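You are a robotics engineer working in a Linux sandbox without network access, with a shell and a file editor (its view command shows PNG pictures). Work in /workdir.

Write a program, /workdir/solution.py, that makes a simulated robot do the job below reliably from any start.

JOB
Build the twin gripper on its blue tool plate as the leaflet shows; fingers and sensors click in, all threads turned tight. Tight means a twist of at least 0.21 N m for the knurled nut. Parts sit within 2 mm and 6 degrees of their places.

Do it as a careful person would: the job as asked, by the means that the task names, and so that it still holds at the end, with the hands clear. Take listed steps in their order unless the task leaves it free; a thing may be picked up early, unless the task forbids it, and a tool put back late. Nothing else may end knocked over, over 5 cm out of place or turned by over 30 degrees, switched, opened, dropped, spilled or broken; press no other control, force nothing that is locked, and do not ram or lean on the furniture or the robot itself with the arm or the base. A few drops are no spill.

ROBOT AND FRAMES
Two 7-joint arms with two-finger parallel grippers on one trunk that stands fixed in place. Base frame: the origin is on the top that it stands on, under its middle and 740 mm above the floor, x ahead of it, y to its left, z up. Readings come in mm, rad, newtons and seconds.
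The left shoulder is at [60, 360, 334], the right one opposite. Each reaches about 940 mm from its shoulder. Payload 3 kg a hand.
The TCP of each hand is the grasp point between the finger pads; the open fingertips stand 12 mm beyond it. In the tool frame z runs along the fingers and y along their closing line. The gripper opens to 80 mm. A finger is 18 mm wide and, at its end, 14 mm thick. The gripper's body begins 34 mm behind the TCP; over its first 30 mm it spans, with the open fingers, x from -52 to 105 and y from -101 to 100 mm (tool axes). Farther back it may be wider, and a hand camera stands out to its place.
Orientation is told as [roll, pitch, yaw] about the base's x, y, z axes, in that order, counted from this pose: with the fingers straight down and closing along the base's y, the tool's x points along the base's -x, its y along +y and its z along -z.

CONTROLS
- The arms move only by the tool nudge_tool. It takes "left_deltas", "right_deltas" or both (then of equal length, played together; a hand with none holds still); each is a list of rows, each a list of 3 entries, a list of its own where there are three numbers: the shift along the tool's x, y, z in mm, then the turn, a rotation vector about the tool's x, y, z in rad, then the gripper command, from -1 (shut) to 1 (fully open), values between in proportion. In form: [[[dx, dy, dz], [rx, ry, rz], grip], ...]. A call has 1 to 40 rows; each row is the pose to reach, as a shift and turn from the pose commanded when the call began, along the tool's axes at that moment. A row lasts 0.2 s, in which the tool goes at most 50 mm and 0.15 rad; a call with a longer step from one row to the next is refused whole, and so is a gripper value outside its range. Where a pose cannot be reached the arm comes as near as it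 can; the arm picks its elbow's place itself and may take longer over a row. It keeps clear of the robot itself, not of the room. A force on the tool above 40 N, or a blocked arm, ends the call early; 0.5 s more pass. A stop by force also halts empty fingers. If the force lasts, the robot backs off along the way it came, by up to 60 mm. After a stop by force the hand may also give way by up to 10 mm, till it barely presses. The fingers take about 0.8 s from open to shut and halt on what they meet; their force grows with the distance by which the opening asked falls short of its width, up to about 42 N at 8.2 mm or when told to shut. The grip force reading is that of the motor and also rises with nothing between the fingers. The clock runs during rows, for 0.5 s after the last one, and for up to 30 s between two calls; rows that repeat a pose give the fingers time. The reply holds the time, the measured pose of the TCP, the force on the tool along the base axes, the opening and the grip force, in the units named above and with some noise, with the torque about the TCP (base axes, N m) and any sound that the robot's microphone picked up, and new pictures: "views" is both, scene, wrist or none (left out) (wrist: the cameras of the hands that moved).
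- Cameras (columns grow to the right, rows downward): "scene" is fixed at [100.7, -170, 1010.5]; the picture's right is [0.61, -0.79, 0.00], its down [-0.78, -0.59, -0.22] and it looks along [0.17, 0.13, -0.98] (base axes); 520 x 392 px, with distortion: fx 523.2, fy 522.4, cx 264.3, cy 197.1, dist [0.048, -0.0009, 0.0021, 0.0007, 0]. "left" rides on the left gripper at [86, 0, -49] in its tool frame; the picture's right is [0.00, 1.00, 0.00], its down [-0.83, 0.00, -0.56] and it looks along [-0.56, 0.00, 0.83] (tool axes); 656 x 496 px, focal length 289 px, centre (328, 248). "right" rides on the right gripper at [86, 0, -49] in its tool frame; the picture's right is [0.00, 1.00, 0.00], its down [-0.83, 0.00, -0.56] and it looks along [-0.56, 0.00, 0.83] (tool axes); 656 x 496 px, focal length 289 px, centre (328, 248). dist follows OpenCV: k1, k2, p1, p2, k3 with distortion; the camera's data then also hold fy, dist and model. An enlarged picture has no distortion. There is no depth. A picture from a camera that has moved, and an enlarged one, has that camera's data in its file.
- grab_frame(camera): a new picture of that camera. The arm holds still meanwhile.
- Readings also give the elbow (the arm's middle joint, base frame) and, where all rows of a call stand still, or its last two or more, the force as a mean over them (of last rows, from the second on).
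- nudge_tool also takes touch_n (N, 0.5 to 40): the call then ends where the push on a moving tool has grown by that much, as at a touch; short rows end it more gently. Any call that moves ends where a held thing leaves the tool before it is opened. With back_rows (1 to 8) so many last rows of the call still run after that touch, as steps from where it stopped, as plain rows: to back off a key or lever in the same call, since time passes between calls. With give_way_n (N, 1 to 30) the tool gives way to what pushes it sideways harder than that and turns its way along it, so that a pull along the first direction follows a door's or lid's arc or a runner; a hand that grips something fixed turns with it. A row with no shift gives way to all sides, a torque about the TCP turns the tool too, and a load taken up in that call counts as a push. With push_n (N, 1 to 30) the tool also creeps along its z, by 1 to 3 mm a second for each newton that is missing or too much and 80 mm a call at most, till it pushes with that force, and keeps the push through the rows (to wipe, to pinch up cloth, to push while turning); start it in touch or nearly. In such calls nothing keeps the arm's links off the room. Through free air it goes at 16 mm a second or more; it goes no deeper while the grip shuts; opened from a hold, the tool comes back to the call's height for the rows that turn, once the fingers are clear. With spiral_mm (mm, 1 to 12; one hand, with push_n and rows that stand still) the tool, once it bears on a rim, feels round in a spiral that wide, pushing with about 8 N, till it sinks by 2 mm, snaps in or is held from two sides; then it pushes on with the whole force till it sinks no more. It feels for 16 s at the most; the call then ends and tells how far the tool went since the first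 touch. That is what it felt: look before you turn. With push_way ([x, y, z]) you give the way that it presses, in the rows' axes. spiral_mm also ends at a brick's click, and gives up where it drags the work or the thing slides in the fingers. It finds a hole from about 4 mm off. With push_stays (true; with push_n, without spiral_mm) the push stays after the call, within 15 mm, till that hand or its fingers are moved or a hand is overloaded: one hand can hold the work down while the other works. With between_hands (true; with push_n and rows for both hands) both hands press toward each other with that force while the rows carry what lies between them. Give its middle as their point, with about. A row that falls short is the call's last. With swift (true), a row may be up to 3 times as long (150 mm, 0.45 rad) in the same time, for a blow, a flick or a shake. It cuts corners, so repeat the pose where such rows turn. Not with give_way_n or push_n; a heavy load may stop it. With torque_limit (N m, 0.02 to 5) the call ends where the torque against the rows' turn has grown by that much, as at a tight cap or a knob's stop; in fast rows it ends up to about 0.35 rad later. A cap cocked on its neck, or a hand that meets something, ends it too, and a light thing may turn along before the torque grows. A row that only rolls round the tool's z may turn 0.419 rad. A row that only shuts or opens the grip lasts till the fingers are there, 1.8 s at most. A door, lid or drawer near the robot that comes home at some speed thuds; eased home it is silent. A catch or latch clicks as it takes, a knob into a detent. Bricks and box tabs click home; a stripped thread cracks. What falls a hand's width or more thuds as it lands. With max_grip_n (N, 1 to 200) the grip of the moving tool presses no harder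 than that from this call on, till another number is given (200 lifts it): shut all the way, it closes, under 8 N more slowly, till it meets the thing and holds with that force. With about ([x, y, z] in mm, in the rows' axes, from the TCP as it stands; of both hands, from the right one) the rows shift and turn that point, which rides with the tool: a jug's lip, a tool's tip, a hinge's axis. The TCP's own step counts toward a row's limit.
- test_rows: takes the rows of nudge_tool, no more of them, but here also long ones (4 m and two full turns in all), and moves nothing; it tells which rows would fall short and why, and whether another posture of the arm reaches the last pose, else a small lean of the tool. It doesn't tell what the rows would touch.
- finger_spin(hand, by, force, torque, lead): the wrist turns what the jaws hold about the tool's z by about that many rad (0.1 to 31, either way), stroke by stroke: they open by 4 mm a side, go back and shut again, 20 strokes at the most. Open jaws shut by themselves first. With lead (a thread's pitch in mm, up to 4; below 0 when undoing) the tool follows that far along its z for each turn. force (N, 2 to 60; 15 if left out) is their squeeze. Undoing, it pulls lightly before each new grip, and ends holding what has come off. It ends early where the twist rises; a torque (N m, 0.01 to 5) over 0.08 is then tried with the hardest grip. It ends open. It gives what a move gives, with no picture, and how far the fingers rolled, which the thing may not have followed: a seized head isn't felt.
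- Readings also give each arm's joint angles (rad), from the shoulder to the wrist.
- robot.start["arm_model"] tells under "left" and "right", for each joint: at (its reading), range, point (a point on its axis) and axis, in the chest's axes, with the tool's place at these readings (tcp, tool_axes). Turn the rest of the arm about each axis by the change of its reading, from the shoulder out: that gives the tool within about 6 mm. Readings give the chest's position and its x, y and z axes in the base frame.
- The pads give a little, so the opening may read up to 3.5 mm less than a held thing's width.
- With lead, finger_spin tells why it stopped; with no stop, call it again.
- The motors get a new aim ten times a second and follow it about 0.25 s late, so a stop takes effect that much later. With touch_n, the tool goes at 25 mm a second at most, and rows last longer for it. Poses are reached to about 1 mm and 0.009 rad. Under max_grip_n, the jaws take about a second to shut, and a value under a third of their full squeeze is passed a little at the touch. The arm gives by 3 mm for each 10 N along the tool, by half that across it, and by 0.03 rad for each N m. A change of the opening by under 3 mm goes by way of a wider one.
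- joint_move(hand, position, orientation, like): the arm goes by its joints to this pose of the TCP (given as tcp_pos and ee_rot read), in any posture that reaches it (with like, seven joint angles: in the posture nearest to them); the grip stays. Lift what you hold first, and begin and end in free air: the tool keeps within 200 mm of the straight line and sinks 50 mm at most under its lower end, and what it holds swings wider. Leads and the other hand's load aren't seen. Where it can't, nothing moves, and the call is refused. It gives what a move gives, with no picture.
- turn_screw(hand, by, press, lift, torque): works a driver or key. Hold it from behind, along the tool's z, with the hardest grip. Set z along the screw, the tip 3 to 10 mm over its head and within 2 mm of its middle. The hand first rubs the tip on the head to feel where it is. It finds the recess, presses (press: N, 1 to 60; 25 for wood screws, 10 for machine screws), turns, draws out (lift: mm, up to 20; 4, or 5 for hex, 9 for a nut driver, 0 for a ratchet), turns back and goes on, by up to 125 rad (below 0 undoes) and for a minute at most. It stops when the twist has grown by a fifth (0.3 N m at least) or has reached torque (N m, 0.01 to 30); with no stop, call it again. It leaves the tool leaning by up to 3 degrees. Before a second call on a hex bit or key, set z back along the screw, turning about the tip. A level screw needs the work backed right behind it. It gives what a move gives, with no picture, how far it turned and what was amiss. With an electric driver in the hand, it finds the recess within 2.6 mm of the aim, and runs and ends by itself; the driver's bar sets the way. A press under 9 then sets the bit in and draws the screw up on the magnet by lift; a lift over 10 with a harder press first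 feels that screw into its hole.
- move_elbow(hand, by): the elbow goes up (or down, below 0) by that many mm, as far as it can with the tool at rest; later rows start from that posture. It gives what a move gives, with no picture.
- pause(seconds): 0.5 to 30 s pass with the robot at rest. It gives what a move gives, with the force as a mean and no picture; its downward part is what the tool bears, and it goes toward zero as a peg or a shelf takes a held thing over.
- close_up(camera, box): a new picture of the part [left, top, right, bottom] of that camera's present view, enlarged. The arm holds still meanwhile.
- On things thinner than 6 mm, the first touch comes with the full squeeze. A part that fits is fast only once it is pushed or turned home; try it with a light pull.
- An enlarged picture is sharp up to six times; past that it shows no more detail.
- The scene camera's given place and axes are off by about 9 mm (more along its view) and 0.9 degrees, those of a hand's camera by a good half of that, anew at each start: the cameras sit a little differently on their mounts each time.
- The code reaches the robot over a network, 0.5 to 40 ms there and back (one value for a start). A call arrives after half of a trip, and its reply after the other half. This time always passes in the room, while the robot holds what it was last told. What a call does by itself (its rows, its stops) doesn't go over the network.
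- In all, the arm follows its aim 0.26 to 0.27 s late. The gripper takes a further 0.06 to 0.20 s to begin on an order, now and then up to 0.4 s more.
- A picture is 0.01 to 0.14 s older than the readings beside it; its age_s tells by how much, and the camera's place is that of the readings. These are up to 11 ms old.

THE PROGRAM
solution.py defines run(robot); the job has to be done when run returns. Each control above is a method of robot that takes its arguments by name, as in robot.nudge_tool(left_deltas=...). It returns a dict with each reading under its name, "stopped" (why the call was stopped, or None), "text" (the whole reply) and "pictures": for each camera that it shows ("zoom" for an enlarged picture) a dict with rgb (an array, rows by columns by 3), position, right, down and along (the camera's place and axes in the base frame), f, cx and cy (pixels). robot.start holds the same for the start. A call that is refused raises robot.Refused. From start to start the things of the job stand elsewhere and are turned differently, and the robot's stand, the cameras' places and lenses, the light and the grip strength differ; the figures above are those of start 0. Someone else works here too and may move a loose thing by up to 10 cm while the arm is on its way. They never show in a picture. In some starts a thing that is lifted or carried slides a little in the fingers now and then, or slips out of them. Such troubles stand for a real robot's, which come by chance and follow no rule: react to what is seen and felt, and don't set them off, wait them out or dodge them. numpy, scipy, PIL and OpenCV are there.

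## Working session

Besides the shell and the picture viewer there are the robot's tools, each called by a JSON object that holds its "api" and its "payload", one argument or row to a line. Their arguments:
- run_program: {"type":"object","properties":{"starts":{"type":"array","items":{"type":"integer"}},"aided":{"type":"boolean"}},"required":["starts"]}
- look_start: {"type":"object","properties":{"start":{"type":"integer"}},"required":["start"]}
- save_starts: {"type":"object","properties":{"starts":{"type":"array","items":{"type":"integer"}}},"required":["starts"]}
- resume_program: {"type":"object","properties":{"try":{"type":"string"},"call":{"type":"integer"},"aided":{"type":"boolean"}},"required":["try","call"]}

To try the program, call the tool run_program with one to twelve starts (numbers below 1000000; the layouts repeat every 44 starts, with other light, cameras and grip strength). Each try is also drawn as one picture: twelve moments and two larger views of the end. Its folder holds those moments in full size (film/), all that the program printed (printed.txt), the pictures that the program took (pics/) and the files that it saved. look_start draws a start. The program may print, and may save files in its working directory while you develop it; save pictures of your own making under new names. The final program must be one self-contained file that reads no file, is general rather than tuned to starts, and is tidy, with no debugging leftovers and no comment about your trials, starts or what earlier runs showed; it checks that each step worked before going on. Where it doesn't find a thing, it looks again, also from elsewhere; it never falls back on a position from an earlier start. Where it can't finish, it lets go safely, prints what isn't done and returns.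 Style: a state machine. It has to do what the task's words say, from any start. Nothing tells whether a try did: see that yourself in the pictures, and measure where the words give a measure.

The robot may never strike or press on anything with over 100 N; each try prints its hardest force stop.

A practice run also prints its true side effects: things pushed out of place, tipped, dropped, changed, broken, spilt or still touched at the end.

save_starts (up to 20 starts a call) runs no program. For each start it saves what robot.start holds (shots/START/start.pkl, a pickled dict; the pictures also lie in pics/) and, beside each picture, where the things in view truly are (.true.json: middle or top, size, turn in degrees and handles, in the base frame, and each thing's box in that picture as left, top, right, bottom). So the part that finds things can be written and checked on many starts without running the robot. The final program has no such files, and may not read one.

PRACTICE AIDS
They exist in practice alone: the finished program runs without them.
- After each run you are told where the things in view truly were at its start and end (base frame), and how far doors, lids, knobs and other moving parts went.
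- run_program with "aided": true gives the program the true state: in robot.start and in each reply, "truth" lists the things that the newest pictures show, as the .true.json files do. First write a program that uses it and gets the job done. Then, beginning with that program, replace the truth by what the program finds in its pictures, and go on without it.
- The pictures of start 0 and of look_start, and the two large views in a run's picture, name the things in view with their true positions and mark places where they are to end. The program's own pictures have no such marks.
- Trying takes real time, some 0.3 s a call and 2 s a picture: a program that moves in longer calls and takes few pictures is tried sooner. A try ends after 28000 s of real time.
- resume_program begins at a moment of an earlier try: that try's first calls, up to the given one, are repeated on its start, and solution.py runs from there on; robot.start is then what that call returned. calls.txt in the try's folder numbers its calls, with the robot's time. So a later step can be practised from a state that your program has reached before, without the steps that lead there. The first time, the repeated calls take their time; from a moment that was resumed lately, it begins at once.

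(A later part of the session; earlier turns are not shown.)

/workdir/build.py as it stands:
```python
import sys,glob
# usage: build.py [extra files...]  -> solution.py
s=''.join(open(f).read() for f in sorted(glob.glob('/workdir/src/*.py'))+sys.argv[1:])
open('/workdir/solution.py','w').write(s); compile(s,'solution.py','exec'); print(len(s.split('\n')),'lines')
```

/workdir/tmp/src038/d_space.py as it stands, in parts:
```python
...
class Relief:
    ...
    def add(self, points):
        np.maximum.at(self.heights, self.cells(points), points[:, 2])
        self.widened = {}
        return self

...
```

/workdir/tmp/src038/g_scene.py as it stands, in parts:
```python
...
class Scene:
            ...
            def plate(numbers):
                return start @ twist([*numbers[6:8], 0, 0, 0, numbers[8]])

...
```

```bash
cd /workdir; cat src/f_search.py src/g_scene.py
```

```text
# ---------------------------------------------------------------- finding things

FOUND, PLAIN = 0.6, 0.74  # the ratings from which a thing counts as seen, and as plainly seen


@dataclass(eq=False)
class Thing:
    kind: Kind
    pose: np.ndarray
    rating: float = 0.0

    @property
    def middle(self):
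        return carry(self.pose, [self.kind.middle])[0]

    @property
    def points(self):
        return carry(self.pose, self.kind.points)

    @property
    def plain(self):
        """Whether it was clearly seen, and stands or lies squarely on the table."""
        return self.rating > PLAIN and any(abs(self.pose[2] - rest[2]).max() < 0.01 for rest in self.kind.rests)

    def overlap(self, other):
        """The share of the smaller thing that is inside the larger one."""
        if np.linalg.norm(self.middle - other.middle) > self.kind.radius + other.kind.radius:
            return 0.0
        small, large = sorted((self, other), key=lambda thing: thing.kind.radius)
        return large.kind.holds(carry(inverse(large.pose), small.points), 0.3).mean()


def rate(kind, pose, views, others=()):
    """How well the pictures bear out a thing at a pose: about 0.8 if it is there, None if it is hidden."""
    edges = np.concatenate([view.edge_support(kind, pose, others) for view in views])
    paints = np.concatenate([view.paint_support(kind, pose, others) for view in views])
    if len(edges) < 20 or len(paints) < 4:
        return None
    return float(np.sqrt(max(edges.mean(), 0) * paints.mean()))


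def refine(thing, views, others=(), freedom=(3, 3, 0, 0, 0, 0.15), reaches=(3, 2, 1.2, 1)):
    """The thing shifted and turned about its middle, within the freedom, to fit the pictures."""
    middle = thing.middle
    free = np.flatnonzero(freedom)

    def model(numbers, _=None):
        six = np.zeros(6)
        six[free] = numbers
        return shift(*middle) @ twist(six) @ shift(*-middle) @ thing.pose

    views = [view for view in views if view.sees(carry(thing.pose, thing.kind.coarse)).any()]
    if not views:
        return Thing(thing.kind, thing.pose)
    pose = model(fit(thing.kind, views, model, np.array(freedom)[free], reaches, others))
    return Thing(thing.kind, pose, rate(thing.kind, pose, views, others) or 0.0)


def peaks(scores, least, span):
    """The cells that have the highest score within a span, the highest first."""
    cells = np.argwhere((scores == cv2.dilate(scores, np.ones((span, span), np.uint8))) & (scores > least))
    return sorted(map(tuple, cells), key=lambda cell: -scores[cell])


class Volume:
    """The mean of what several pictures show at each point of a grid above the table, but for what a relief hides."""
    LEVEL = 4.0
    LEVELS = 33
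    BORDER = 56  # cells
    FULL = 16    # the whole number that stands for one in the maps

    def __init__(self, views, low, high, relief=None):
        first, last = (np.array(Relief.cells(np.array(corner))) for corner in (low, high))
        self.window = tuple(slice(a, b) for a, b in zip(first, last))
        self.places = np.dstack([place[self.window] for place in Relief.places()])
        self.shape = self.places.shape[:2]
        self.views, self.relief, self.layers = views, relief or Relief(), {}
        surface = self.relief.surface()
        self.skylines = [view.skyline(surface) for view in views]

    def near(self, point, reach):
        return Volume(self.views, point[:2] - reach, point[:2] + reach, self.relief)

    def paint(self, name, height):
        inner = slice(self.BORDER, -self.BORDER)
        return self.layer(round(height / self.LEVEL))[PAINTS.index(name), inner, inner] / self.FULL

    def layer(self, level):
        if level not in self.layers:
            self.layers[level] = self.make_layer(level)
        return self.layers[level]

    def make_layer(self, level):
        """One map for each paint and two for the edges, with a blank border."""
        points = np.dstack([self.places, np.full(self.shape, level * self.LEVEL)])
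        total, count = np.zeros(self.shape + (len(PAINTS) + 2,), np.float32), np.zeros(self.shape, np.float32)
        for view, skyline in zip(self.views, self.skylines):
            pixels = view.project(points)
            seen = cv2.erode(sample(view.free, pixels), np.ones((3, 3), np.uint8))
            seen *= np.maximum(sample(skyline, pixels), self.relief.heights[self.window]) < level * self.LEVEL + 3
            paints, edges = sample(view.paints, pixels) / np.float32(255), edge_field(sample(view.tone, pixels), 0.35)
            total += np.dstack([paints, edges]) * seen[..., None]
            count += seen
        maps = np.moveaxis(np.rint(self.FULL * total / (count[..., None] + 0.2)), -1, 0).astype(np.int8)
        return np.pad(maps, ((0, 0), (self.BORDER,) * 2, (self.BORDER,) * 2))

    def gather(self, points, channels, weights):
        """For a thing at each place, the weighted sum of the maps at its samples."""
        cells = np.rint(points / (Relief.CELL, Relief.CELL, self.LEVEL)).astype(int)
        cells = np.clip(cells + (self.BORDER, self.BORDER, 0), 0, (2 * self.BORDER, 2 * self.BORDER, self.LEVELS - 1))
        total = np.zeros(self.shape, np.int16)
        for (i, j, level), channel, weight in zip(cells, channels, np.rint(self.FULL * weights).astype(np.int16)):
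            if weight:
                total += weight * self.layer(int(level))[channel, i:i + self.shape[0], j:j + self.shape[1]]
        return total / np.float32(self.FULL ** 2)

    def match(self, pose, edges, patches):
        """For each place how well a thing with these samples would fit there."""
        points, (dx, dy, _) = carry(pose, edges[:, :3]), pose[:3, :3] @ edges[:, 3:].T
        channels = np.repeat([len(PAINTS), len(PAINTS) + 1], len(edges))
        along = self.gather(np.vstack([points, points]), channels, np.r_[dx ** 2 - dy ** 2, -2 * dx * dy])
        painted = self.gather(carry(pose, patches[:, :3]), patches[:, 6].astype(int), np.ones(len(patches)))
        return np.maximum(along, 0) * painted / np.float32(len(edges) * len(patches))

    def candidates(self, kind, rest, count):
        """The likeliest poses for a thing that rests in the given way, by what shows of it from above."""
        upright = kind.rounded and abs(rest[2, 2]) > 0.99
        poses = [turn(yaw * Z) @ rest for yaw in circle(1 if upright else int(np.clip(kind.radius, 16, 60)) // 2 * 2)]
        eye = carry(inverse(rest), [3000 * Z])[0]
        edges, patches = kind.visible_edges(eye), kind.visible_patches(eye)
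        best, best_pose = np.zeros(self.shape, np.float32), np.zeros(self.shape, np.uint8)
        for number, pose in enumerate(poses):
            scores = self.match(pose, edges[::len(edges) // 90 + 1], patches[::len(patches) // 50 + 1])
            best_pose[scores > best] = number
            np.maximum(best, scores, out=best)
        return [Thing(kind, shift(*self.places[peak]) @ poses[best_pose[peak]], np.sqrt(best[peak]))
                for peak in peaks(best, 0.04, 7)[:count]]

    def blobs(self, open_mat):
        """The places on the free mat where the pictures show something, the plainest first."""
        if open_mat is None:
            return []
        free = (cv2.erode(open_mat.astype(np.uint8), np.ones((7, 7), np.uint8)) > 0) & (self.relief.widen(4) < 0)
        something = cv2.GaussianBlur(self.paint('not mat', 4) * free[self.window], (0, 0), 2.5)
        return [self.places[peak] for peak in peaks(something, 0.25, 21)[:5]]


# ---------------------------------------------------------------- what is on the table

@dataclass(eq=False)
class Slot:
    """Where one part belongs."""
    step: int       # in the leaflet
    kind: Kind
    place: tuple    # of the seated part, in the plate's frame
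    depth: float    # how far the part goes in after it reaches the rim
    started: bool = False  # a part is in it, but not known to be home
    filled: bool = False
    twists: int = 0        # how often its nut has been turned hard
    doubts: int = 0        # how often its part was suspected of not having clicked

    def __str__(self):
        return f'the {self.kind.name} on the {"left" if self.place[0] < 0 else "right"}'


def leaflet():
    """The parts in the leaflet's order; the plate's label is at -y."""
    return [Slot(step, kind, (52 * side + x, y, z), depth)
            for step, kind, (x, y, z), depth in (
                (2, BUSH, (0, 12, 3), 9), (3, BODY, (0, 12, 12), 15), (4, NUT, (0, -42, 20), 7),
                (5, SENSOR, (0, 47, 4), 8), (6, VEE, (-12.5, 12, 61), 9), (6, FLAT, (12.5, 12, 61), 9))
            for side in SIDES]


class Scene:
    """The plate with what is fitted to it, the loose parts and the fixtures."""
    AREA = (20, -880), (744, 460)
    ANY_WAY = (3, 3, 5, 0.15, 0.15, 0.15), (5, 3, 2, 1.2, 1)  # freedom and reaches of a fit that may lift and tip

    def __init__(self):
        self.slots = leaflet()
        self.plate = None
        self.loose, self.stands = [], []
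        self.fixtures = self.headroom()
        self.open_mat = None
        self.doubt = None         # a place where things are not as expected
        self.missed = []          # the places where a thing did not show although it was expected
        self.refuted = []         # things that seemed to be there, but were not at a close look
        self.mishaps = []         # the places where a part could not be taken
        self.dragged = np.eye(4)  # how far the robot has moved the plate, in the plate's own frame

    @staticmethod
    def headroom(*bounds):
        """A relief that covers anything which may stand on the table."""
        relief = Relief.of_room(*bounds)
        x, _ = Relief.places()
        np.maximum(relief.heights, np.where(x > 40, np.clip(1.75 * (x - 470), 125, 270), Relief.NOTHING),
                   out=relief.heights)
        return relief

    @property
    def things(self):
        return [self.plate] * bool(self.plate) + self.loose + self.stands

    def others(self, thing):
        return [other for other in self.things if other is not thing]

    def relief(self, *without):
        relief = Relief(self.fixtures.heights)
        for thing in self.things:
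            if thing not in without:
                relief.add(thing.points)
        for slot in self.slots:
            if slot.started and slot not in without:
                relief.add(carry(shift(z=slot.depth) @ self.seat(slot), slot.kind.points))
        return relief

    def cover(self, height=60):
        """The relief with all of the table taken as filled to a height, since things may have been moved."""
        relief = Relief(np.maximum(self.relief().heights, np.where(Relief.places()[0] > 40, height, Relief.NOTHING)))
        return relief.add(self.fitted_fingers() + 15 * Z)  # a load that has slid must not knock them loose

    def fitted_fingers(self, but=None):
        """Points on the fingers that are in their slots."""
        return np.vstack([NO_POINTS] + [carry(self.seat(slot), slot.kind.points) for slot in self.slots
                                        if slot.filled and slot.kind in FINGERS and slot is not but])

    def due(self):
        """The open slots of the leaflet's next step."""
        step = min((slot.step for slot in self.slots if not slot.filled), default=None)
        return [slot for slot in self.slots if slot.step == step and not slot.filled]

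    def seat(self, slot):
        return self.plate.pose @ shift(*slot.place)

    @contextlib.contextmanager
    def plate_at(self, pose):
        """Supposes for a while that the plate lay elsewhere."""
        before, self.plate.pose = self.plate.pose, pose
        yield
        self.plate.pose = before

    def mark(self, slot, filled):
        """Notes a slot's state; the plate's shape takes in the parts on it."""
        slot.filled, slot.started = filled, False
        shapes = [shape.moved(np.array(slot.place)) for slot in self.slots if slot.filled for shape in slot.kind.shapes]
        self.plate.kind = Kind(PLATE.name, PLATE.shapes + shapes, step=PLATE.step)

    def missing(self, kind):
        """How many parts of a kind are still needed but not known."""
        return (sum(slot.kind is kind and not (slot.filled or slot.started) for slot in self.slots)
                - sum(thing.kind is kind for thing in self.loose))

    def rough_plate(self, views):
        """The largest blue patch on the table as a pose, or None."""
        volume = Volume(views, *self.AREA)
        blue = ndimage.binary_opening(volume.paint('blue', 12) > 0.4, np.ones((7, 7)))
        labels, count = ndimage.label(ndimage.binary_fill_holes(blue))
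        sizes = np.bincount(labels[labels > 0], minlength=count + 1)
        if sizes.max() * Relief.CELL ** 2 < 9000:
            return None
        middle, size, angle = cv2.minAreaRect(volume.places[labels == sizes.argmax()].astype(np.float32))
        return shift(*middle) @ turn(np.radians(angle + 90 * (size[0] < size[1])) * Z)

    def calibrate(self, arm, views, rough):
        """Finds how a hand's camera sits on its mount, and the plate with it; tells whether that worked."""
        results = []
        for start in (rough, rough @ turn(np.pi * Z)):
            def plate(numbers):
                return start @ twist([*numbers[6:8], 0, 0, 0, numbers[8]])

            def as_seen(numbers, view):
                return view.pose @ inverse(twist(numbers[:6])) @ inverse(view.pose) @ plate(numbers)

            arm.mount = np.eye(4)
            numbers = fit(PLATE, views, as_seen, [6, 6, 12, 0.015, 0.015, 0.015, 8, 8, 0.06],
                          [18, 14, 10, 8, 5, 3, 2, 1.2, 1, 1])
            arm.mount = twist(numbers[:6])
            results.append((Thing(PLATE, plate(numbers), rate(PLATE, plate(numbers), views) or 0.0), arm.mount))
        best, arm.mount = max(results, key=lambda result: result[0].rating)
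        if best.rating > FOUND:
            self.plate = best
        return best.rating > FOUND

    def find_stands(self, volume):
        for kind in (FINGER_STAND, SENSOR_STAND):
            found = [refine(guess, volume.views, self.things) for guess in volume.candidates(kind, kind.rests[0], 4)]
            found = [stand for stand in found if stand.rating > FOUND
                     and all(stand.overlap(thing) < 0.2 for thing in self.things)]
            self.stands += sorted(found, key=lambda stand: -stand.rating)[:1]

    def in_hole(self, kind, seat, depth, views):
        """The part that may be in a hole, at the height at which it fits the pictures best."""
        return max((refine(Thing(kind, shift(z=height) @ seat), views, self.things,
                           (0.1, 0.1, 3, 0, 0, 0), (3, 2, 1, 0.7)) for height in spread(0, depth, 4)),
                   key=lambda thing: thing.rating - 0.1 * (thing.pose[2, 3] < seat[2, 3] - 2))

    def search(self, volume, kinds=PARTS):
        """Looks for the missing parts in their slots, flat on the table, then in any pose; returns the loose ones."""
        for slot in self.due():
            if self.missing(slot.kind) > 0 and not slot.started:
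                slot.started = self.in_hole(slot.kind, self.seat(slot), slot.depth, volume.views).rating > 0.65
        found, known, blobs = [], len(self.loose), volume.blobs(self.open_mat)

        def rank(thing):
            return self.trust(thing) + 0.1 * any(np.linalg.norm(thing.middle[:2] - blob) < 12 for blob in blobs)

        for finds, least in ((self.plain_finds, PLAIN), (self.finds_at_blobs, PLAIN), (self.finds_on_plate, PLAIN),
                             (self.odd_finds, FOUND - 0.05)):
            found += [thing for kind in kinds if self.missing(kind) > 0 for thing in finds(kind, volume)]
            for thing in sorted(found, key=rank, reverse=True):
                if self.trust(thing) > least and self.missing(thing.kind) > 0 and self.has_room(thing):
                    self.loose.append(thing)
        return self.loose[known:]

    def trust(self, thing):
        """A thing's rating, less where a close look has shown such a thing not to be."""
        return thing.rating - 0.1 * sum(other.kind is thing.kind and np.linalg.norm(other.middle - thing.middle) < 25
                                        for other in self.refuted)

    def plain_finds(self, kind, volume, level=0.0, count=4):
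        """What looks like such a part lying flat at a level, or a little raised if that fits clearly better."""
        guesses = (filter(self.has_room, volume.candidates(kind, shift(z=level) @ rest, 12)) for rest in kind.rests)
        for guess in [guess for some in guesses for guess in itertools.islice(some, count)]:
            flat = refine(guess, volume.views, self.things)
            if flat.rating > FOUND:
                raised = refine(flat, volume.views, self.things, *self.ANY_WAY)
                yield raised if raised.rating > flat.rating + 0.04 and raised.points[:, 2].min() > -1.5 else flat

    def finds_at_blobs(self, kind, volume):
        """The best ways to explain by such a part what else there is on the mat."""
        for place in volume.blobs(self.open_mat):
            yield from self.plain_finds(kind, volume.near(place, kind.radius + 10), count=2)
            for yaw in circle(12 if kind.rounded else 0):
                yield refine(Thing(kind, shift(*place) @ turn(yaw * Z) @ kind.rests[1]), volume.views, self.things,
                             (4, 4, 0, 0, 0, 0.25), (4, 3, 2, 1.2, 1))

    def finds_on_plate(self, kind, volume):
        return list(filter(self.on_plate, self.plain_finds(kind, volume.near(self.plate.middle, 110), 12)))

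    def on_plate(self, thing, margin=1.0):
        return PLATE.holds(carry(inverse(self.plate.pose), [thing.middle * (1, 1, 0)]), margin)[0]

    def odd_finds(self, kind, volume):
        """What looks like such a part leaning on something or lying on top of it."""
        relief, tried = self.relief(), []
        parts = self.loose + [Thing(slot.kind, self.seat(slot)) for slot in self.slots if slot.filled or slot.started]
        alike = [part for part in parts if part.kind is kind or (kind is BUSH and part.kind in CLICKING)]

        def possible(thing):
            """Whether it rests on something, and is more than the image of a known part behind it."""
            lowest, middle = thing.points[:, 2].min(), thing.middle
            return (self.has_room(thing) and lowest > -4 and min(lowest, relief.clearance(thing.points, (14,))) < 10
                    and sum(view.sees([middle])[0] * (1 if view.sees(2 * middle[None] - view.eye, alike)[0] else -1)
                            for view in volume.views) > 0)

        def likeliest(things):
            return filter(possible, sorted(things, key=lambda thing: -thing.rating))

        hints = likeliest(guess for height in (0, 10, 20, 36, 70)[:5 if kind in CLICKING else 3] for rest in kind.rests
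                          for guess in volume.candidates(kind, shift(z=height) @ rest, 6))
        hints = (hint for hint in hints if all(np.linalg.norm((hint.middle - old) * (1, 1, 0.3)) > 15 for old in tried))
        for hint in itertools.islice(hints, 3):
            tried.append(hint.middle)
            near = volume.near(hint.middle, kind.radius + 16)
            guesses = likeliest(guess for attitude in kind.attitudes for rise in (-7, 0, 7)
                                for guess in near.candidates(kind, shift(z=hint.middle[2] + rise) @ attitude, 1))
            for thing in likeliest(refine(guess, volume.views, self.things, *self.ANY_WAY)
                                   for guess in itertools.islice(guesses, 14)):
                yield Thing(kind, thing.pose, thing.rating - 0.02)  # so free a fit is flattered
                if thing.rating > PLAIN and self.missing(kind) == 1:
                    return

    def track(self, views, focus=None, held=()):
        """Checks the things in view; fits the one in focus anew, and forgets those that are gone."""
        for thing in [thing for thing in self.things if thing is focus or thing not in self.stands]:
            others = self.others(thing) + list(held)
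            corners, share = carry(thing.pose, thing.kind.coarse), 0.6 if thing in self.loose else 0.1
            near = [view for view in views
                    if view.scale(thing.middle) > 0.7 and view.sees(corners, others).mean() > share]
            rating = rate(thing.kind, thing.pose, near, others) if near else None
            enough = np.clip(thing.rating - 0.12, FOUND - 0.12, FOUND) if thing in self.loose else FOUND
            if rating is None or (thing is not focus and rating > enough):
                continue
            seen = refine(thing, near, others)
            if seen.rating < PLAIN:
                wider = refine(thing, near, others, (8, 8, 0, 0, 0, 0.2), (12, 8, 5, 3, 2, 1.2, 1))
                seen = wider if wider.rating > seen.rating + 0.03 else seen
            if seen.rating > enough:
                thing.pose, thing.rating = seen.pose, seen.rating
                continue
            refound = sum(np.linalg.norm(thing.middle - place) < 8 for place in self.missed)  # so just hard to see
            gone = refound < 2 or not thing.plain if thing is focus else seen.rating < enough - 0.15 and not refound
            if gone and thing not in self.stands:
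                self.lose(thing)

    def lose(self, thing):
        self.doubt = thing.middle
        self.missed.append(thing.middle)
        if thing is self.plate:
            self.plate.rating = 0.0
        elif thing in self.loose:
            self.loose.remove(thing)

    def find_plate(self, volume):
        """Looks for the plate after it has been moved."""
        found = [refine(Thing(guess.kind, pose), volume.views, (), (6, 6, 0, 0, 0, 0.08), (10, 6, 3, 2, 1.2, 1))
                 for guess in volume.candidates(self.plate.kind, np.eye(4), 3)
                 for pose in (guess.pose, guess.pose @ turn(np.pi * Z))]
        for seen in found:
            if seen.rating > max(FOUND, self.plate.rating):
                self.plate.pose, self.plate.rating = seen.pose, seen.rating

    def has_room(self, thing):
        """Whether a thing can be there; it may stick in one of the plate's holes."""
        in_the_open = self.open_mat is None or self.open_mat[Relief.cells(thing.middle)]
        return in_the_open and all(thing.overlap(other) < (0.45 if other is self.plate and thing.kind is BUSH else 0.2)
                                   for other in self.things)

    def map_fixtures(self, volume):
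        """Maps what is neither mat nor a known thing: leaflets in front, tall blocks, and low clutter."""
        x, y = np.moveaxis(volume.places, -1, 0)
        mat, known = volume.paint('mat', 0), Relief().add(np.vstack([thing.points for thing in self.things]))
        bare = ndimage.binary_opening(mat > 0.5, np.ones((9, 9)))
        bounds = y[bare].min(), max(x[bare].max(), 700)
        on_table = (y > y[bare].min()) & (x < x[bare].max())

        def covered(margin, width):
            cells = ndimage.binary_fill_holes((mat < 0.15) & on_table & (x > 150))
            cells &= known.widen(margin)[volume.window] < 0
            return ndimage.maximum_filter(ndimage.minimum_filter(cells, width), width)

        def lengths(cells):
            patches = ndimage.label(cells)[0]
            spans = [max(patches[box].shape) for box in ndimage.find_objects(patches)]
            return Relief.CELL * np.take([0] + spans, patches)

        blocks, clutter = covered(4, 21), lengths(covered(24, 5)) > 100
        blocks |= np.cumsum(blocks & (x > 440), axis=0) > 10
        behind_front = Relief.CELL * np.cumsum(ndimage.maximum_filter1d(blocks & (x > 440), 21, axis=1), axis=0)
        tops = np.where(x > 440, np.minimum(2 * behind_front + 8, 270), np.clip(0.87 * lengths(blocks), 73, 110))
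        heights = np.select([blocks, clutter], [tops, 40], Relief.NOTHING)
        self.fixtures = self.headroom(*bounds)
        self.fixtures.heights[volume.window] = np.maximum(Relief.of_room(*bounds).heights[volume.window], heights)
        self.open_mat = np.zeros(Relief.SIZE, bool)
        self.open_mat[volume.window] = on_table & ~blocks & ~clutter
```

```bash
cd /workdir; python build.py; md5sum solution.py; grep -n "truth\|pickle\|open(" solution.py
```

```text
2513 lines
106ddc64e678bc078570d8bd12689976  solution.py
```

{"api": "run_program", "payload": {
  "starts": [1000,1001,1002,1003,1004,1005,1006,1007]
}}

```text
start 1000: the program ran to its end; ended at 1374 s after 643 calls; force stops 0; side effects: none; picture: runs/039_start1000/film.png
truly, at the start (base frame, mm): tool plate middle [254.0, -137.0, 14.0], turned 167.0 degrees; centring bush middle [370.0, 201.0, 10.0], turned -69.0 degrees; gripper body middle [107.0, 165.0, 29.0], turned -147.0 degrees; centring bush middle [263.0, 75.0, 10.0], turned 76.0 degrees; gripper body middle [397.0, 107.0, 29.0], turned -80.0 degrees; knurled nut middle [334.0, 265.0, 8.0], turned 45.0 degrees; vee finger middle [298.0, 51.0, 27.0], turned -108.0 degrees; flat finger middle [393.0, -277.0, 27.0], turned -119.0 degrees; sleeve sensor middle [421.0, -161.0, 29.0], turned 54.0 degrees; knurled nut middle [247.0, 16.0, 8.0], turned -28.0 degrees; vee finger middle [425.0, -116.0, 27.0], turned 77.0 degrees; flat finger middle [457.0, -248.0, 27.0], turned -3.0 degrees; sleeve sensor middle [218.0, -441.0, 29.0], turned -64.0 degrees; leaflet middle [589.0, -52.0, 133.0], turned -91.0 degrees
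truly, at the end (base frame, mm): tool plate middle [242.0, -136.0, 14.0], turned 172.0 degrees; gripper body middle [192.0, -114.0, 41.0], turned 172.0 degrees; gripper body middle [295.0, -129.0, 41.0], turned 172.0 degrees; knurled nut middle [196.0, -87.0, 28.0], turned -21.0 degrees; vee finger middle [303.0, -157.0, 88.0], turned 173.0 degrees; flat finger middle [279.0, -153.0, 88.0], turned 172.0 degrees; sleeve sensor middle [183.0, -175.0, 33.0], turned -156.0 degrees; knurled nut middle [299.0, -102.0, 28.0], turned -64.0 degrees; vee finger middle [200.0, -142.0, 88.0], turned 172.0 degrees; flat finger middle [176.0, -139.0, 88.0], turned 172.0 degrees; sleeve sensor middle [286.0, -190.0, 33.0], turned -163.0 degrees; guide bridge middle [440.0, 580.0, 19.0], turned -90.0 degrees; leaflet middle [623.0, 580.0, 133.0], turned -90.0 degrees; aluminium sleeve middle [337.0, 375.0, 39.0], turned 90.0 degrees; copper sleeve middle [293.0, 375.0, 39.0], turned 90.0 degrees
insert: the centring bush is not in the fingers
grip: the fingers did not get the centring bush
deliver: stopped (left hand): the held thing left the tool; the commanded pose is now the measured one
deliver: stopped (left hand): the held thing left the tool; the commanded pose is now the measured one

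start 1001: the program ran to its end; ended at 859 s after 453 calls; force stops 0; side effects: none; picture: runs/039_start1001/film.png
truly, at the start (base frame, mm): tool plate middle [340.0, -99.0, 14.0], turned 154.0 degrees; centring bush middle [463.0, 169.0, 10.0], turned 166.0 degrees; gripper body middle [289.0, 106.0, 29.0], turned -109.0 degrees; centring bush middle [486.0, -101.0, 10.0], turned -102.0 degrees; gripper body middle [380.0, 216.0, 29.0], turned 124.0 degrees; knurled nut middle [421.0, 38.0, 8.0], turned 71.0 degrees; vee finger middle [279.0, 28.0, 27.0], turned 58.0 degrees; flat finger middle [174.0, -182.0, 27.0], turned 12.0 degrees; sleeve sensor middle [517.0, -327.0, 29.0], turned -142.0 degrees; knurled nut middle [218.0, 227.0, 8.0], turned -177.0 degrees; vee finger middle [347.0, -405.0, 27.0], turned 66.0 degrees; flat finger middle [425.0, -228.0, 27.0], turned 13.0 degrees; sleeve sensor middle [481.0, -180.0, 29.0], turned -133.0 degrees; leaflet middle [616.0, -63.0, 133.0], turned -88.0 degrees
truly, at the end (base frame, mm): tool plate middle [332.0, -100.0, 14.0], turned 154.0 degrees; gripper body middle [292.0, -63.0, 41.0], turned 154.0 degrees; gripper body middle [385.0, -109.0, 41.0], turned 154.0 degrees; knurled nut middle [304.0, -39.0, 28.0], turned 51.0 degrees; vee finger middle [384.0, -139.0, 88.0], turned 155.0 degrees; flat finger middle [269.0, -82.0, 88.0], turned 154.0 degrees; sleeve sensor middle [358.0, -165.0, 33.0], turned -169.0 degrees; knurled nut middle [397.0, -85.0, 28.0], turned 69.0 degrees; vee finger middle [291.0, -93.0, 88.0], turned 154.0 degrees; flat finger middle [362.0, -128.0, 88.0], turned 155.0 degrees; sleeve sensor middle [264.0, -119.0, 33.0], turned -68.0 degrees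; guide bridge middle [440.0, 630.0, 19.0], turned -90.0 degrees; leaflet middle [624.0, 630.0, 133.0], turned -90.0 degrees; aluminium sleeve middle [337.0, 425.0, 39.0], turned 90.0 degrees; copper sleeve middle [293.0, 425.0, 39.0], turned 90.0 degrees; copper sleeve middle [337.0, 385.0, 39.0], turned 90.0 degrees

start 1002: the program ran to its end; ended at 1202 s after 551 calls; force stops 0; side effects: none; picture: runs/039_start1002/film.png
truly, at the start (base frame, mm): tool plate middle [190.0, -54.0, 14.0], turned -154.0 degrees; centring bush middle [357.0, -31.0, 10.0], turned 96.0 degrees; gripper body middle [430.0, 90.0, 29.0], turned 62.0 degrees; centring bush middle [314.0, 199.0, 10.0], turned 112.0 degrees; gripper body middle [473.0, 273.0, 29.0], turned 113.0 degrees; knurled nut middle [362.0, -81.0, 8.0], turned 74.0 degrees; vee finger middle [441.0, -178.0, 27.0], turned -143.0 degrees; flat finger middle [312.0, -179.0, 27.0], turned -174.0 degrees; sleeve sensor middle [407.0, -230.0, 29.0], turned 126.0 degrees; knurled nut middle [339.0, 12.0, 8.0], turned -72.0 degrees; vee finger middle [347.0, -132.0, 27.0], turned -71.0 degrees; flat finger middle [370.0, -177.0, 27.0], turned -26.0 degrees; sleeve sensor middle [113.0, -229.0, 29.0], turned 82.0 degrees; leaflet middle [613.0, -41.0, 133.0], turned -89.0 degrees
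truly, at the end (base frame, mm): tool plate middle [226.0, -53.0, 14.0], turned -133.0 degrees; gripper body middle [250.0, -5.0, 41.0], turned -132.0 degrees; gripper body middle [180.0, -82.0, 41.0], turned -133.0 degrees; knurled nut middle [230.0, 14.0, 28.0], turned 50.0 degrees; vee finger middle [279.0, -14.0, 88.0], turned -133.0 degrees; flat finger middle [191.0, -109.0, 88.0], turned -133.0 degrees; sleeve sensor middle [296.0, -47.0, 33.0], turned 8.0 degrees; knurled nut middle [160.0, -63.0, 28.0], turned -56.0 degrees; vee finger middle [208.0, -91.0, 88.0], turned -132.0 degrees; flat finger middle [262.0, -32.0, 88.0], turned -133.0 degrees; sleeve sensor middle [225.0, -123.0, 33.0], turned -5.0 degrees; guide bridge middle [440.0, 630.0, 19.0], turned -90.0 degrees; leaflet middle [624.0, 630.0, 133.0], turned -90.0 degrees; aluminium sleeve middle [337.0, 425.0, 39.0], turned 90.0 degrees; copper sleeve middle [293.0, 425.0, 39.0], turned 90.0 degrees; copper sleeve middle [337.0, 385.0, 39.0], turned 90.0 degrees
insert: the flat finger does not go in

start 1003: the program ran to its end; ended at 973 s after 499 calls; force stops 0; side effects: none; picture: runs/039_start1003/film.png
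truly, at the start (base frame, mm): tool plate middle [385.0, -86.0, 14.0], turned -173.0 degrees; centring bush middle [220.0, -57.0, 10.0], turned -117.0 degrees; gripper body middle [282.0, 87.0, 29.0], turned 142.0 degrees; centring bush middle [318.0, 283.0, 10.0], turned -104.0 degrees; gripper body middle [448.0, 246.0, 29.0], turned -116.0 degrees; knurled nut middle [205.0, 98.0, 8.0], turned 16.0 degrees; vee finger middle [225.0, -160.0, 27.0], turned 5.0 degrees; flat finger middle [480.0, -190.0, 27.0], turned 66.0 degrees; sleeve sensor middle [132.0, -169.0, 29.0], turned -134.0 degrees; knurled nut middle [455.0, 74.0, 8.0], turned 61.0 degrees; vee finger middle [319.0, -187.0, 27.0], turned 52.0 degrees; flat finger middle [211.0, -106.0, 27.0], turned 146.0 degrees; sleeve sensor middle [226.0, -332.0, 29.0], turned -46.0 degrees; leaflet middle [622.0, -150.0, 133.0], turned -90.0 degrees; copper sleeve middle [337.0, 385.0, 39.0], turned 90.0 degrees; aluminium sleeve middle [293.0, 385.0, 39.0], turned 90.0 degrees
truly, at the end (base frame, mm): tool plate middle [381.0, -85.0, 14.0], turned -172.0 degrees; gripper body middle [431.0, -64.0, 41.0], turned -172.0 degrees; gripper body middle [328.0, -77.0, 41.0], turned -172.0 degrees; knurled nut middle [324.0, -51.0, 28.0], turned -78.0 degrees; vee finger middle [344.0, -102.0, 88.0], turned -172.0 degrees; flat finger middle [319.0, -105.0, 88.0], turned -172.0 degrees; sleeve sensor middle [439.0, -125.0, 33.0], turned 114.0 degrees; knurled nut middle [427.0, -37.0, 28.0], turned -21.0 degrees; vee finger middle [447.0, -89.0, 88.0], turned -172.0 degrees; flat finger middle [422.0, -92.0, 88.0], turned -172.0 degrees; sleeve sensor middle [336.0, -139.0, 33.0], turned -173.0 degrees; guide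 bridge middle [440.0, 630.0, 19.0], turned -90.0 degrees; leaflet middle [623.0, 630.0, 133.0], turned -90.0 degrees; aluminium sleeve middle [337.0, 425.0, 39.0], turned 90.0 degrees; copper sleeve middle [293.0, 425.0, 39.0], turned 90.0 degrees; copper sleeve middle [337.0, 385.0, 39.0], turned 90.0 degrees
deliver: the vee finger is not in the fingers
deliver: the flat finger is not in the fingers

start 1004: the program ran to its end; ended at 883 s after 467 calls; force stops 0; side effects: none; picture: runs/039_start1004/film.png
truly, at the start (base frame, mm): tool plate middle [369.0, -74.0, 14.0], turned -178.0 degrees; centring bush middle [216.0, -38.0, 10.0], turned -55.0 degrees; gripper body middle [345.0, 98.0, 29.0], turned 136.0 degrees; centring bush middle [289.0, 24.0, 10.0], turned 71.0 degrees; gripper body middle [139.0, 146.0, 29.0], turned -158.0 degrees; knurled nut middle [139.0, -51.0, 8.0], turned 109.0 degrees; vee finger middle [420.0, -184.0, 27.0], turned 108.0 degrees; flat finger middle [163.0, -94.0, 27.0], turned 78.0 degrees; sleeve sensor middle [95.0, -104.0, 29.0], turned -97.0 degrees; knurled nut middle [320.0, 177.0, 8.0], turned -154.0 degrees; vee finger middle [203.0, -148.0, 27.0], turned -79.0 degrees; flat finger middle [242.0, -305.0, 27.0], turned 81.0 degrees; sleeve sensor middle [260.0, -420.0, 29.0], turned -40.0 degrees; leaflet middle [573.0, -56.0, 133.0], turned -90.0 degrees
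truly, at the end (base frame, mm): tool plate middle [340.0, -82.0, 14.0], turned -176.0 degrees; gripper body middle [287.0, -70.0, 41.0], turned -176.0 degrees; gripper body middle [391.0, -63.0, 41.0], turned -176.0 degrees; knurled nut middle [389.0, -36.0, 28.0], turned 42.0 degrees; vee finger middle [301.0, -96.0, 88.0], turned -176.0 degrees; flat finger middle [380.0, -91.0, 88.0], turned -176.0 degrees; sleeve sensor middle [292.0, -132.0, 33.0], turned -153.0 degrees; knurled nut middle [286.0, -43.0, 28.0], turned 139.0 degrees; vee finger middle [405.0, -89.0, 88.0], turned -176.0 degrees; flat finger middle [276.0, -98.0, 88.0], turned -176.0 degrees; sleeve sensor middle [395.0, -125.0, 33.0], turned -157.0 degrees; leaflet middle [573.0, 630.0, 133.0], turned -90.0 degrees; guide bridge middle [390.0, 630.0, 19.0], turned -90.0 degrees; aluminium sleeve middle [287.0, 425.0, 39.0], turned 90.0 degrees; copper sleeve middle [243.0, 425.0, 39.0], turned 90.0 degrees; copper sleeve middle [287.0, 385.0, 39.0], turned 90.0 degrees

start 1005: the program ran to its end; ended at 1311 s after 675 calls; force stops 0; side effects: none; picture: runs/039_start1005/film.png
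truly, at the start (base frame, mm): tool plate middle [402.0, -64.0, 14.0], turned 93.0 degrees; centring bush middle [462.0, -207.0, 10.0], turned -161.0 degrees; gripper body middle [193.0, -105.0, 29.0], turned 176.0 degrees; centring bush middle [288.0, -281.0, 10.0], turned 124.0 degrees; gripper body middle [362.0, 130.0, 29.0], turned -38.0 degrees; knurled nut middle [188.0, 104.0, 8.0], turned -82.0 degrees; vee finger middle [461.0, -333.0, 27.0], turned 108.0 degrees; sleeve sensor middle [146.0, -229.0, 29.0], turned -151.0 degrees; knurled nut middle [263.0, -90.0, 8.0], turned 106.0 degrees; vee finger middle [360.0, -292.0, 27.0], turned 118.0 degrees; flat finger middle [71.0, -114.0, 27.0], turned -170.0 degrees; sleeve sensor middle [377.0, -394.0, 29.0], turned 116.0 degrees; leaflet middle [613.0, -202.0, 133.0], turned -89.0 degrees
truly, at the end (base frame, mm): tool plate middle [401.0, -70.0, 14.0], turned 89.0 degrees; gripper body middle [418.0, -18.0, 41.0], turned 89.0 degrees; gripper body middle [415.0, -122.0, 41.0], turned 89.0 degrees; knurled nut middle [444.0, -19.0, 28.0], turned 83.0 degrees; vee finger middle [388.0, -133.0, 88.0], turned 88.0 degrees; flat finger middle [389.0, -108.0, 88.0], turned 89.0 degrees; sleeve sensor middle [355.0, -17.0, 33.0], turned -32.0 degrees; knurled nut middle [442.0, -123.0, 28.0], turned 76.0 degrees; vee finger middle [391.0, -30.0, 88.0], turned 89.0 degrees; flat finger middle [391.0, -5.0, 88.0], turned 89.0 degrees; sleeve sensor middle [353.0, -120.0, 33.0], turned 55.0 degrees; guide bridge middle [440.0, 530.0, 19.0], turned -90.0 degrees; leaflet middle [623.0, 530.0, 133.0], turned -90.0 degrees
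deliver: stopped (left hand): the held thing left the tool; the commanded pose is now the measured one
deliver: the vee finger is not in the fingers
insert: the flat finger does not go in
deliver: stopped (left hand): the held thing left the tool; the commanded pose is now the measured one

start 1006: the program ran to its end; ended at 1125 s after 551 calls; force stops 0; side effects: none; picture: runs/039_start1006/film.png
truly, at the start (base frame, mm): tool plate middle [239.0, -34.0, 14.0], turned 14.0 degrees; centring bush middle [322.0, -145.0, 10.0], turned -82.0 degrees; gripper body middle [379.0, -207.0, 29.0], turned 109.0 degrees; gripper body middle [373.0, 170.0, 29.0], turned -161.0 degrees; knurled nut middle [421.0, -12.0, 8.0], turned 112.0 degrees; vee finger middle [444.0, -103.0, 27.0], turned -49.0 degrees; flat finger middle [374.0, -329.0, 27.0], turned -114.0 degrees; sleeve sensor middle [203.0, -386.0, 29.0], turned -173.0 degrees; knurled nut middle [114.0, 208.0, 8.0], turned 121.0 degrees; vee finger middle [77.0, -201.0, 8.0], turned -172.0 degrees; flat finger middle [124.0, -210.0, 27.0], turned 73.0 degrees; sleeve sensor middle [269.0, -151.0, 29.0], turned -40.0 degrees; leaflet middle [574.0, -60.0, 133.0], turned -90.0 degrees; leaflet middle [574.0, 630.0, 133.0], turned -90.0 degrees; copper sleeve middle [287.0, 385.0, 39.0], turned 90.0 degrees; aluminium sleeve middle [287.0, 425.0, 39.0], turned 90.0 degrees
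truly, at the end (base frame, mm): tool plate middle [237.0, -29.0, 14.0], turned 11.0 degrees; gripper body middle [189.0, -53.0, 41.0], turned 11.0 degrees; gripper body middle [291.0, -34.0, 41.0], turned 11.0 degrees; knurled nut middle [194.0, -80.0, 28.0], turned 5.0 degrees; vee finger middle [172.0, -29.0, 88.0], turned 11.0 degrees; flat finger middle [299.0, -5.0, 88.0], turned 11.0 degrees; sleeve sensor middle [177.0, 8.0, 33.0], turned -118.0 degrees; knurled nut middle [296.0, -60.0, 28.0], turned 30.0 degrees; vee finger middle [274.0, -10.0, 88.0], turned 11.0 degrees; flat finger middle [197.0, -24.0, 88.0], turned 10.0 degrees; sleeve sensor middle [279.0, 27.0, 33.0], turned 16.0 degrees; leaflet middle [574.0, 630.0, 133.0], turned -90.0 degrees; guide bridge middle [390.0, 630.0, 19.0], turned -90.0 degrees; aluminium sleeve middle [287.0, 425.0, 39.0], turned 90.0 degrees; copper sleeve middle [243.0, 425.0, 39.0], turned 90.0 degrees; copper sleeve middle [287.0, 385.0, 39.0], turned 90.0 degrees
grip: the fingers did not reach the centring bush

start 1007: the program ran to its end; ended at 1019 s after 529 calls; force stops 0; side effects: none; picture: runs/039_start1007/film.png
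truly, at the start (base frame, mm): tool plate middle [210.0, -48.0, 14.0], turned -75.0 degrees; centring bush middle [344.0, -177.0, 10.0], turned 172.0 degrees; gripper body middle [424.0, -38.0, 29.0], turned 40.0 degrees; centring bush middle [366.0, 86.0, 10.0], turned 84.0 degrees; gripper body middle [131.0, 140.0, 29.0], turned -81.0 degrees; knurled nut middle [378.0, 169.0, 8.0], turned 96.0 degrees; vee finger middle [396.0, -134.0, 27.0], turned 67.0 degrees; flat finger middle [193.0, -315.0, 27.0], turned 114.0 degrees; sleeve sensor middle [365.0, -419.0, 29.0], turned -122.0 degrees; knurled nut middle [438.0, 198.0, 8.0], turned -174.0 degrees; vee finger middle [349.0, -132.0, 27.0], turned -175.0 degrees; flat finger middle [455.0, 106.0, 27.0], turned 145.0 degrees; sleeve sensor middle [487.0, -164.0, 29.0], turned -169.0 degrees; leaflet middle [619.0, -15.0, 133.0], turned -89.0 degrees; copper sleeve middle [337.0, 385.0, 39.0], turned 90.0 degrees
truly, at the end (base frame, mm): tool plate middle [214.0, -45.0, 14.0], turned -76.0 degrees; gripper body middle [211.0, -99.0, 41.0], turned -76.0 degrees; gripper body middle [187.0, 2.0, 41.0], turned -76.0 degrees; knurled nut middle [185.0, -105.0, 28.0], turned -119.0 degrees; vee finger middle [235.0, -80.0, 88.0], turned -77.0 degrees; flat finger middle [216.0, -4.0, 88.0], turned -77.0 degrees; sleeve sensor middle [247.0, 17.0, 33.0], turned 58.0 degrees; knurled nut middle [161.0, -4.0, 28.0], turned -10.0 degrees; vee finger middle [210.0, 21.0, 88.0], turned -77.0 degrees; flat finger middle [240.0, -105.0, 88.0], turned -76.0 degrees; sleeve sensor middle [272.0, -84.0, 33.0], turned -50.0 degrees; guide bridge middle [440.0, 630.0, 19.0], turned -90.0 degrees; leaflet middle [624.0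, 630.0, 133.0], turned -90.0 degrees; aluminium sleeve middle [337.0, 425.0, 39.0], turned 90.0 degrees; copper sleeve middle [293.0, 425.0, 39.0], turned 90.0 degrees; copper sleeve middle [337.0, 385.0, 39.0], turned 90.0 degrees
deliver: the gripper body is not in the fingers
deliver: stopped (right hand): the held thing left the tool; the commanded pose is now the measured one
deliver: the sleeve sensor is not in the fingers
```

```bash
cd /workdir; md5sum solution.py; ls runs | tail -12; ls runs/039_start1000; head -30 runs/039_start1000/calls.txt; cat runs/039_start100*/printed.txt
```

```text
106ddc64e678bc078570d8bd12689976  solution.py
038_start510
038_start520
038_start530
038_start541
039_start1000
039_start1001
039_start1002
039_start1003
039_start1004
039_start1005
039_start1006
039_start1007
calls.txt
film
film.png
pics
printed.txt
solution.py
1 1.8 s nudge_tool
2 3.1 s nudge_tool
3 5.2 s joint_move
4 7.3 s joint_move
5 8.7 s joint_move
6 8.8 s grab_frame
7 10.1 s joint_move
8 10.2 s grab_frame
9 12.1 s joint_move
10 12.1 s grab_frame
11 14.2 s joint_move
12 14.2 s grab_frame
13 15.8 s joint_move
14 15.8 s grab_frame
15 17.3 s joint_move
16 17.3 s grab_frame
17 19.4 s joint_move
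18 21.4 s joint_move
19 24.1 s joint_move
20 25.7 s joint_move
21 25.7 s grab_frame
22 27.8 s joint_move
23 30.0 s joint_move
24 30.0 s grab_frame
25 31.6 s joint_move
26 31.6 s grab_frame
27 34.1 s joint_move
28 34.1 s grab_frame
29 37.1 s joint_move
30 37.2 s close_up
insert: the centring bush is not in the fingers
grip: the fingers did not get the centring bush
deliver: stopped (left hand): the held thing left the tool; the commanded pose is now the measured one
deliver: stopped (left hand): the held thing left the tool; the commanded pose is now the measured one
insert: the flat finger does not go in
deliver: the vee finger is not in the fingers
deliver: the flat finger is not in the fingers
deliver: stopped (left hand): the held thing left the tool; the commanded pose is now the measured one
deliver: the vee finger is not in the fingers
insert: the flat finger does not go in
deliver: stopped (left hand): the held thing left the tool; the commanded pose is now the measured one
grip: the fingers did not reach the centring bush
deliver: the gripper body is not in the fingers
deliver: stopped (right hand): the held thing left the tool; the commanded pose is now the measured one
deliver: the sleeve sensor is not in the fingers
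```

```bash
cd /workdir/tmp; cat > chk.py <<'EOF'
"""usage: chk.py file ; lines: start plate(x y yaw) then kind x y z [yaw] separated by ';'"""
import sys, numpy as np
WANT = dict(b=((0,-15),41,True), n=((0,-42),28,False), s=((0,47),33,False), v=((-12.5,12),88,True), f=((12.5,12),88,True))
for line in open(sys.argv[1]):
    if not line.strip(): continue
    head, *parts = line.strip().split(';')
    start, px, py, yaw = map(float, head.split()); c, s = np.cos(np.radians(yaw)), np.sin(np.radians(yaw))
    worst = dz = da = 0; seen = set()
    for p in parts:
        k, *v = p.split(); v = list(map(float, v))
        x, y = c*(v[0]-px)+s*(v[1]-py), -s*(v[0]-px)+c*(v[1]-py)
        (wx, wy), wz, ang = WANT[k]; side = 1 if x > 0 else -1; seen.add((k, side))
        worst = max(worst, np.hypot(x-52*side-wx, y-wy)); dz = max(dz, abs(v[2]-wz))
        if ang: da = max(da, abs((v[3]-yaw+180) % 360-180))
    print(int(start), 'slots', len(seen), f'worst xy {worst:.1f} (figures rounded to 1 mm / 1 deg), z {dz:.0f}, angle {da:.0f}')
EOF
cat > e039.txt <<'EOF'
1000 242 -136 172;b 192 -114 41 172;b 295 -129 41 172;n 196 -87 28;v 303 -157 88 173;f 279 -153 88 172;s 183 -175 33;n 299 -102 28;v 200 -142 88 172;f 176 -139 88 172;s 286 -190 33
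1001 332 -100 154;b 292 -63 41 154;b 385 -109 41 154;n 304 -39 28;v 384 -139 88 155;f 269 -82 88 154;s 358 -165 33;n 397 -85 28;v 291 -93 88 154;f 362 -128 88 155;s 264 -119 33
1002 226 -53 -133;b 250 -5 41 -132;b 180 -82 41 -133;n 230 14 28;v 279 -14 88 -133;f 191 -109 88 -133;s 296 -47 33;n 160 -63 28;v 208 -91 88 -132;f 262 -32 88 -133;s 225 -123 33
1003 381 -85 -172;b 431 -64 41 -172;b 328 -77 41 -172;n 324 -51 28;v 344 -102 88 -172;f 319 -105 88 -172;s 439 -125 33;n 427 -37 28;v 447 -89 88 -172;f 422 -92 88 -172;s 336 -139 33
1004 340 -82 -176;b 287 -70 41 -176;b 391 -63 41 -176;n 389 -36 28;v 301 -96 88 -176;f 380 -91 88 -176;s 292 -132 33;n 286 -43 28;v 405 -89 88 -176;f 276 -98 88 -176;s 395 -125 33
1005 401 -70 89;b 418 -18 41 89;b 415 -122 41 89;n 444 -19 28;v 388 -133 88 88;f 389 -108 88 89;s 355 -17 33;n 442 -123 28;v 391 -30 88 89;f 391 -5 88 89;s 353 -120 33
1006 237 -29 11;b 189 -53 41 11;b 291 -34 41 11;n 194 -80 28;v 172 -29 88 11;f 299 -5 88 11;s 177 8 33;n 296 -60 28;v 274 -10 88 11;f 197 -24 88 10;s 279 27 33
1007 214 -45 -76;b 211 -99 41 -76;b 187 2 41 -76;n 185 -105 28;v 235 -80 88 -77;f 216 -4 88 -77;s 247 17 33;n 161 -4 28;v 210 21 88 -77;f 240 -105 88 -76;s 272 -84 33
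EOF
python chk.py e039.txt
```

```text
1000 slots 10 worst xy 1.3 (figures rounded to 1 mm / 1 deg), z 0, angle 1
1001 slots 10 worst xy 0.8 (figures rounded to 1 mm / 1 deg), z 0, angle 1
1002 slots 10 worst xy 1.3 (figures rounded to 1 mm / 1 deg), z 0, angle 1
1003 slots 10 worst xy 1.2 (figures rounded to 1 mm / 1 deg), z 0, angle 0
1004 slots 10 worst xy 1.1 (figures rounded to 1 mm / 1 deg), z 0, angle 0
1005 slots 10 worst xy 1.5 (figures rounded to 1 mm / 1 deg), z 0, angle 1
1006 slots 10 worst xy 1.3 (figures rounded to 1 mm / 1 deg), z 0, angle 1
1007 slots 10 worst xy 1.3 (figures rounded to 1 mm / 1 deg), z 0, angle 1
```

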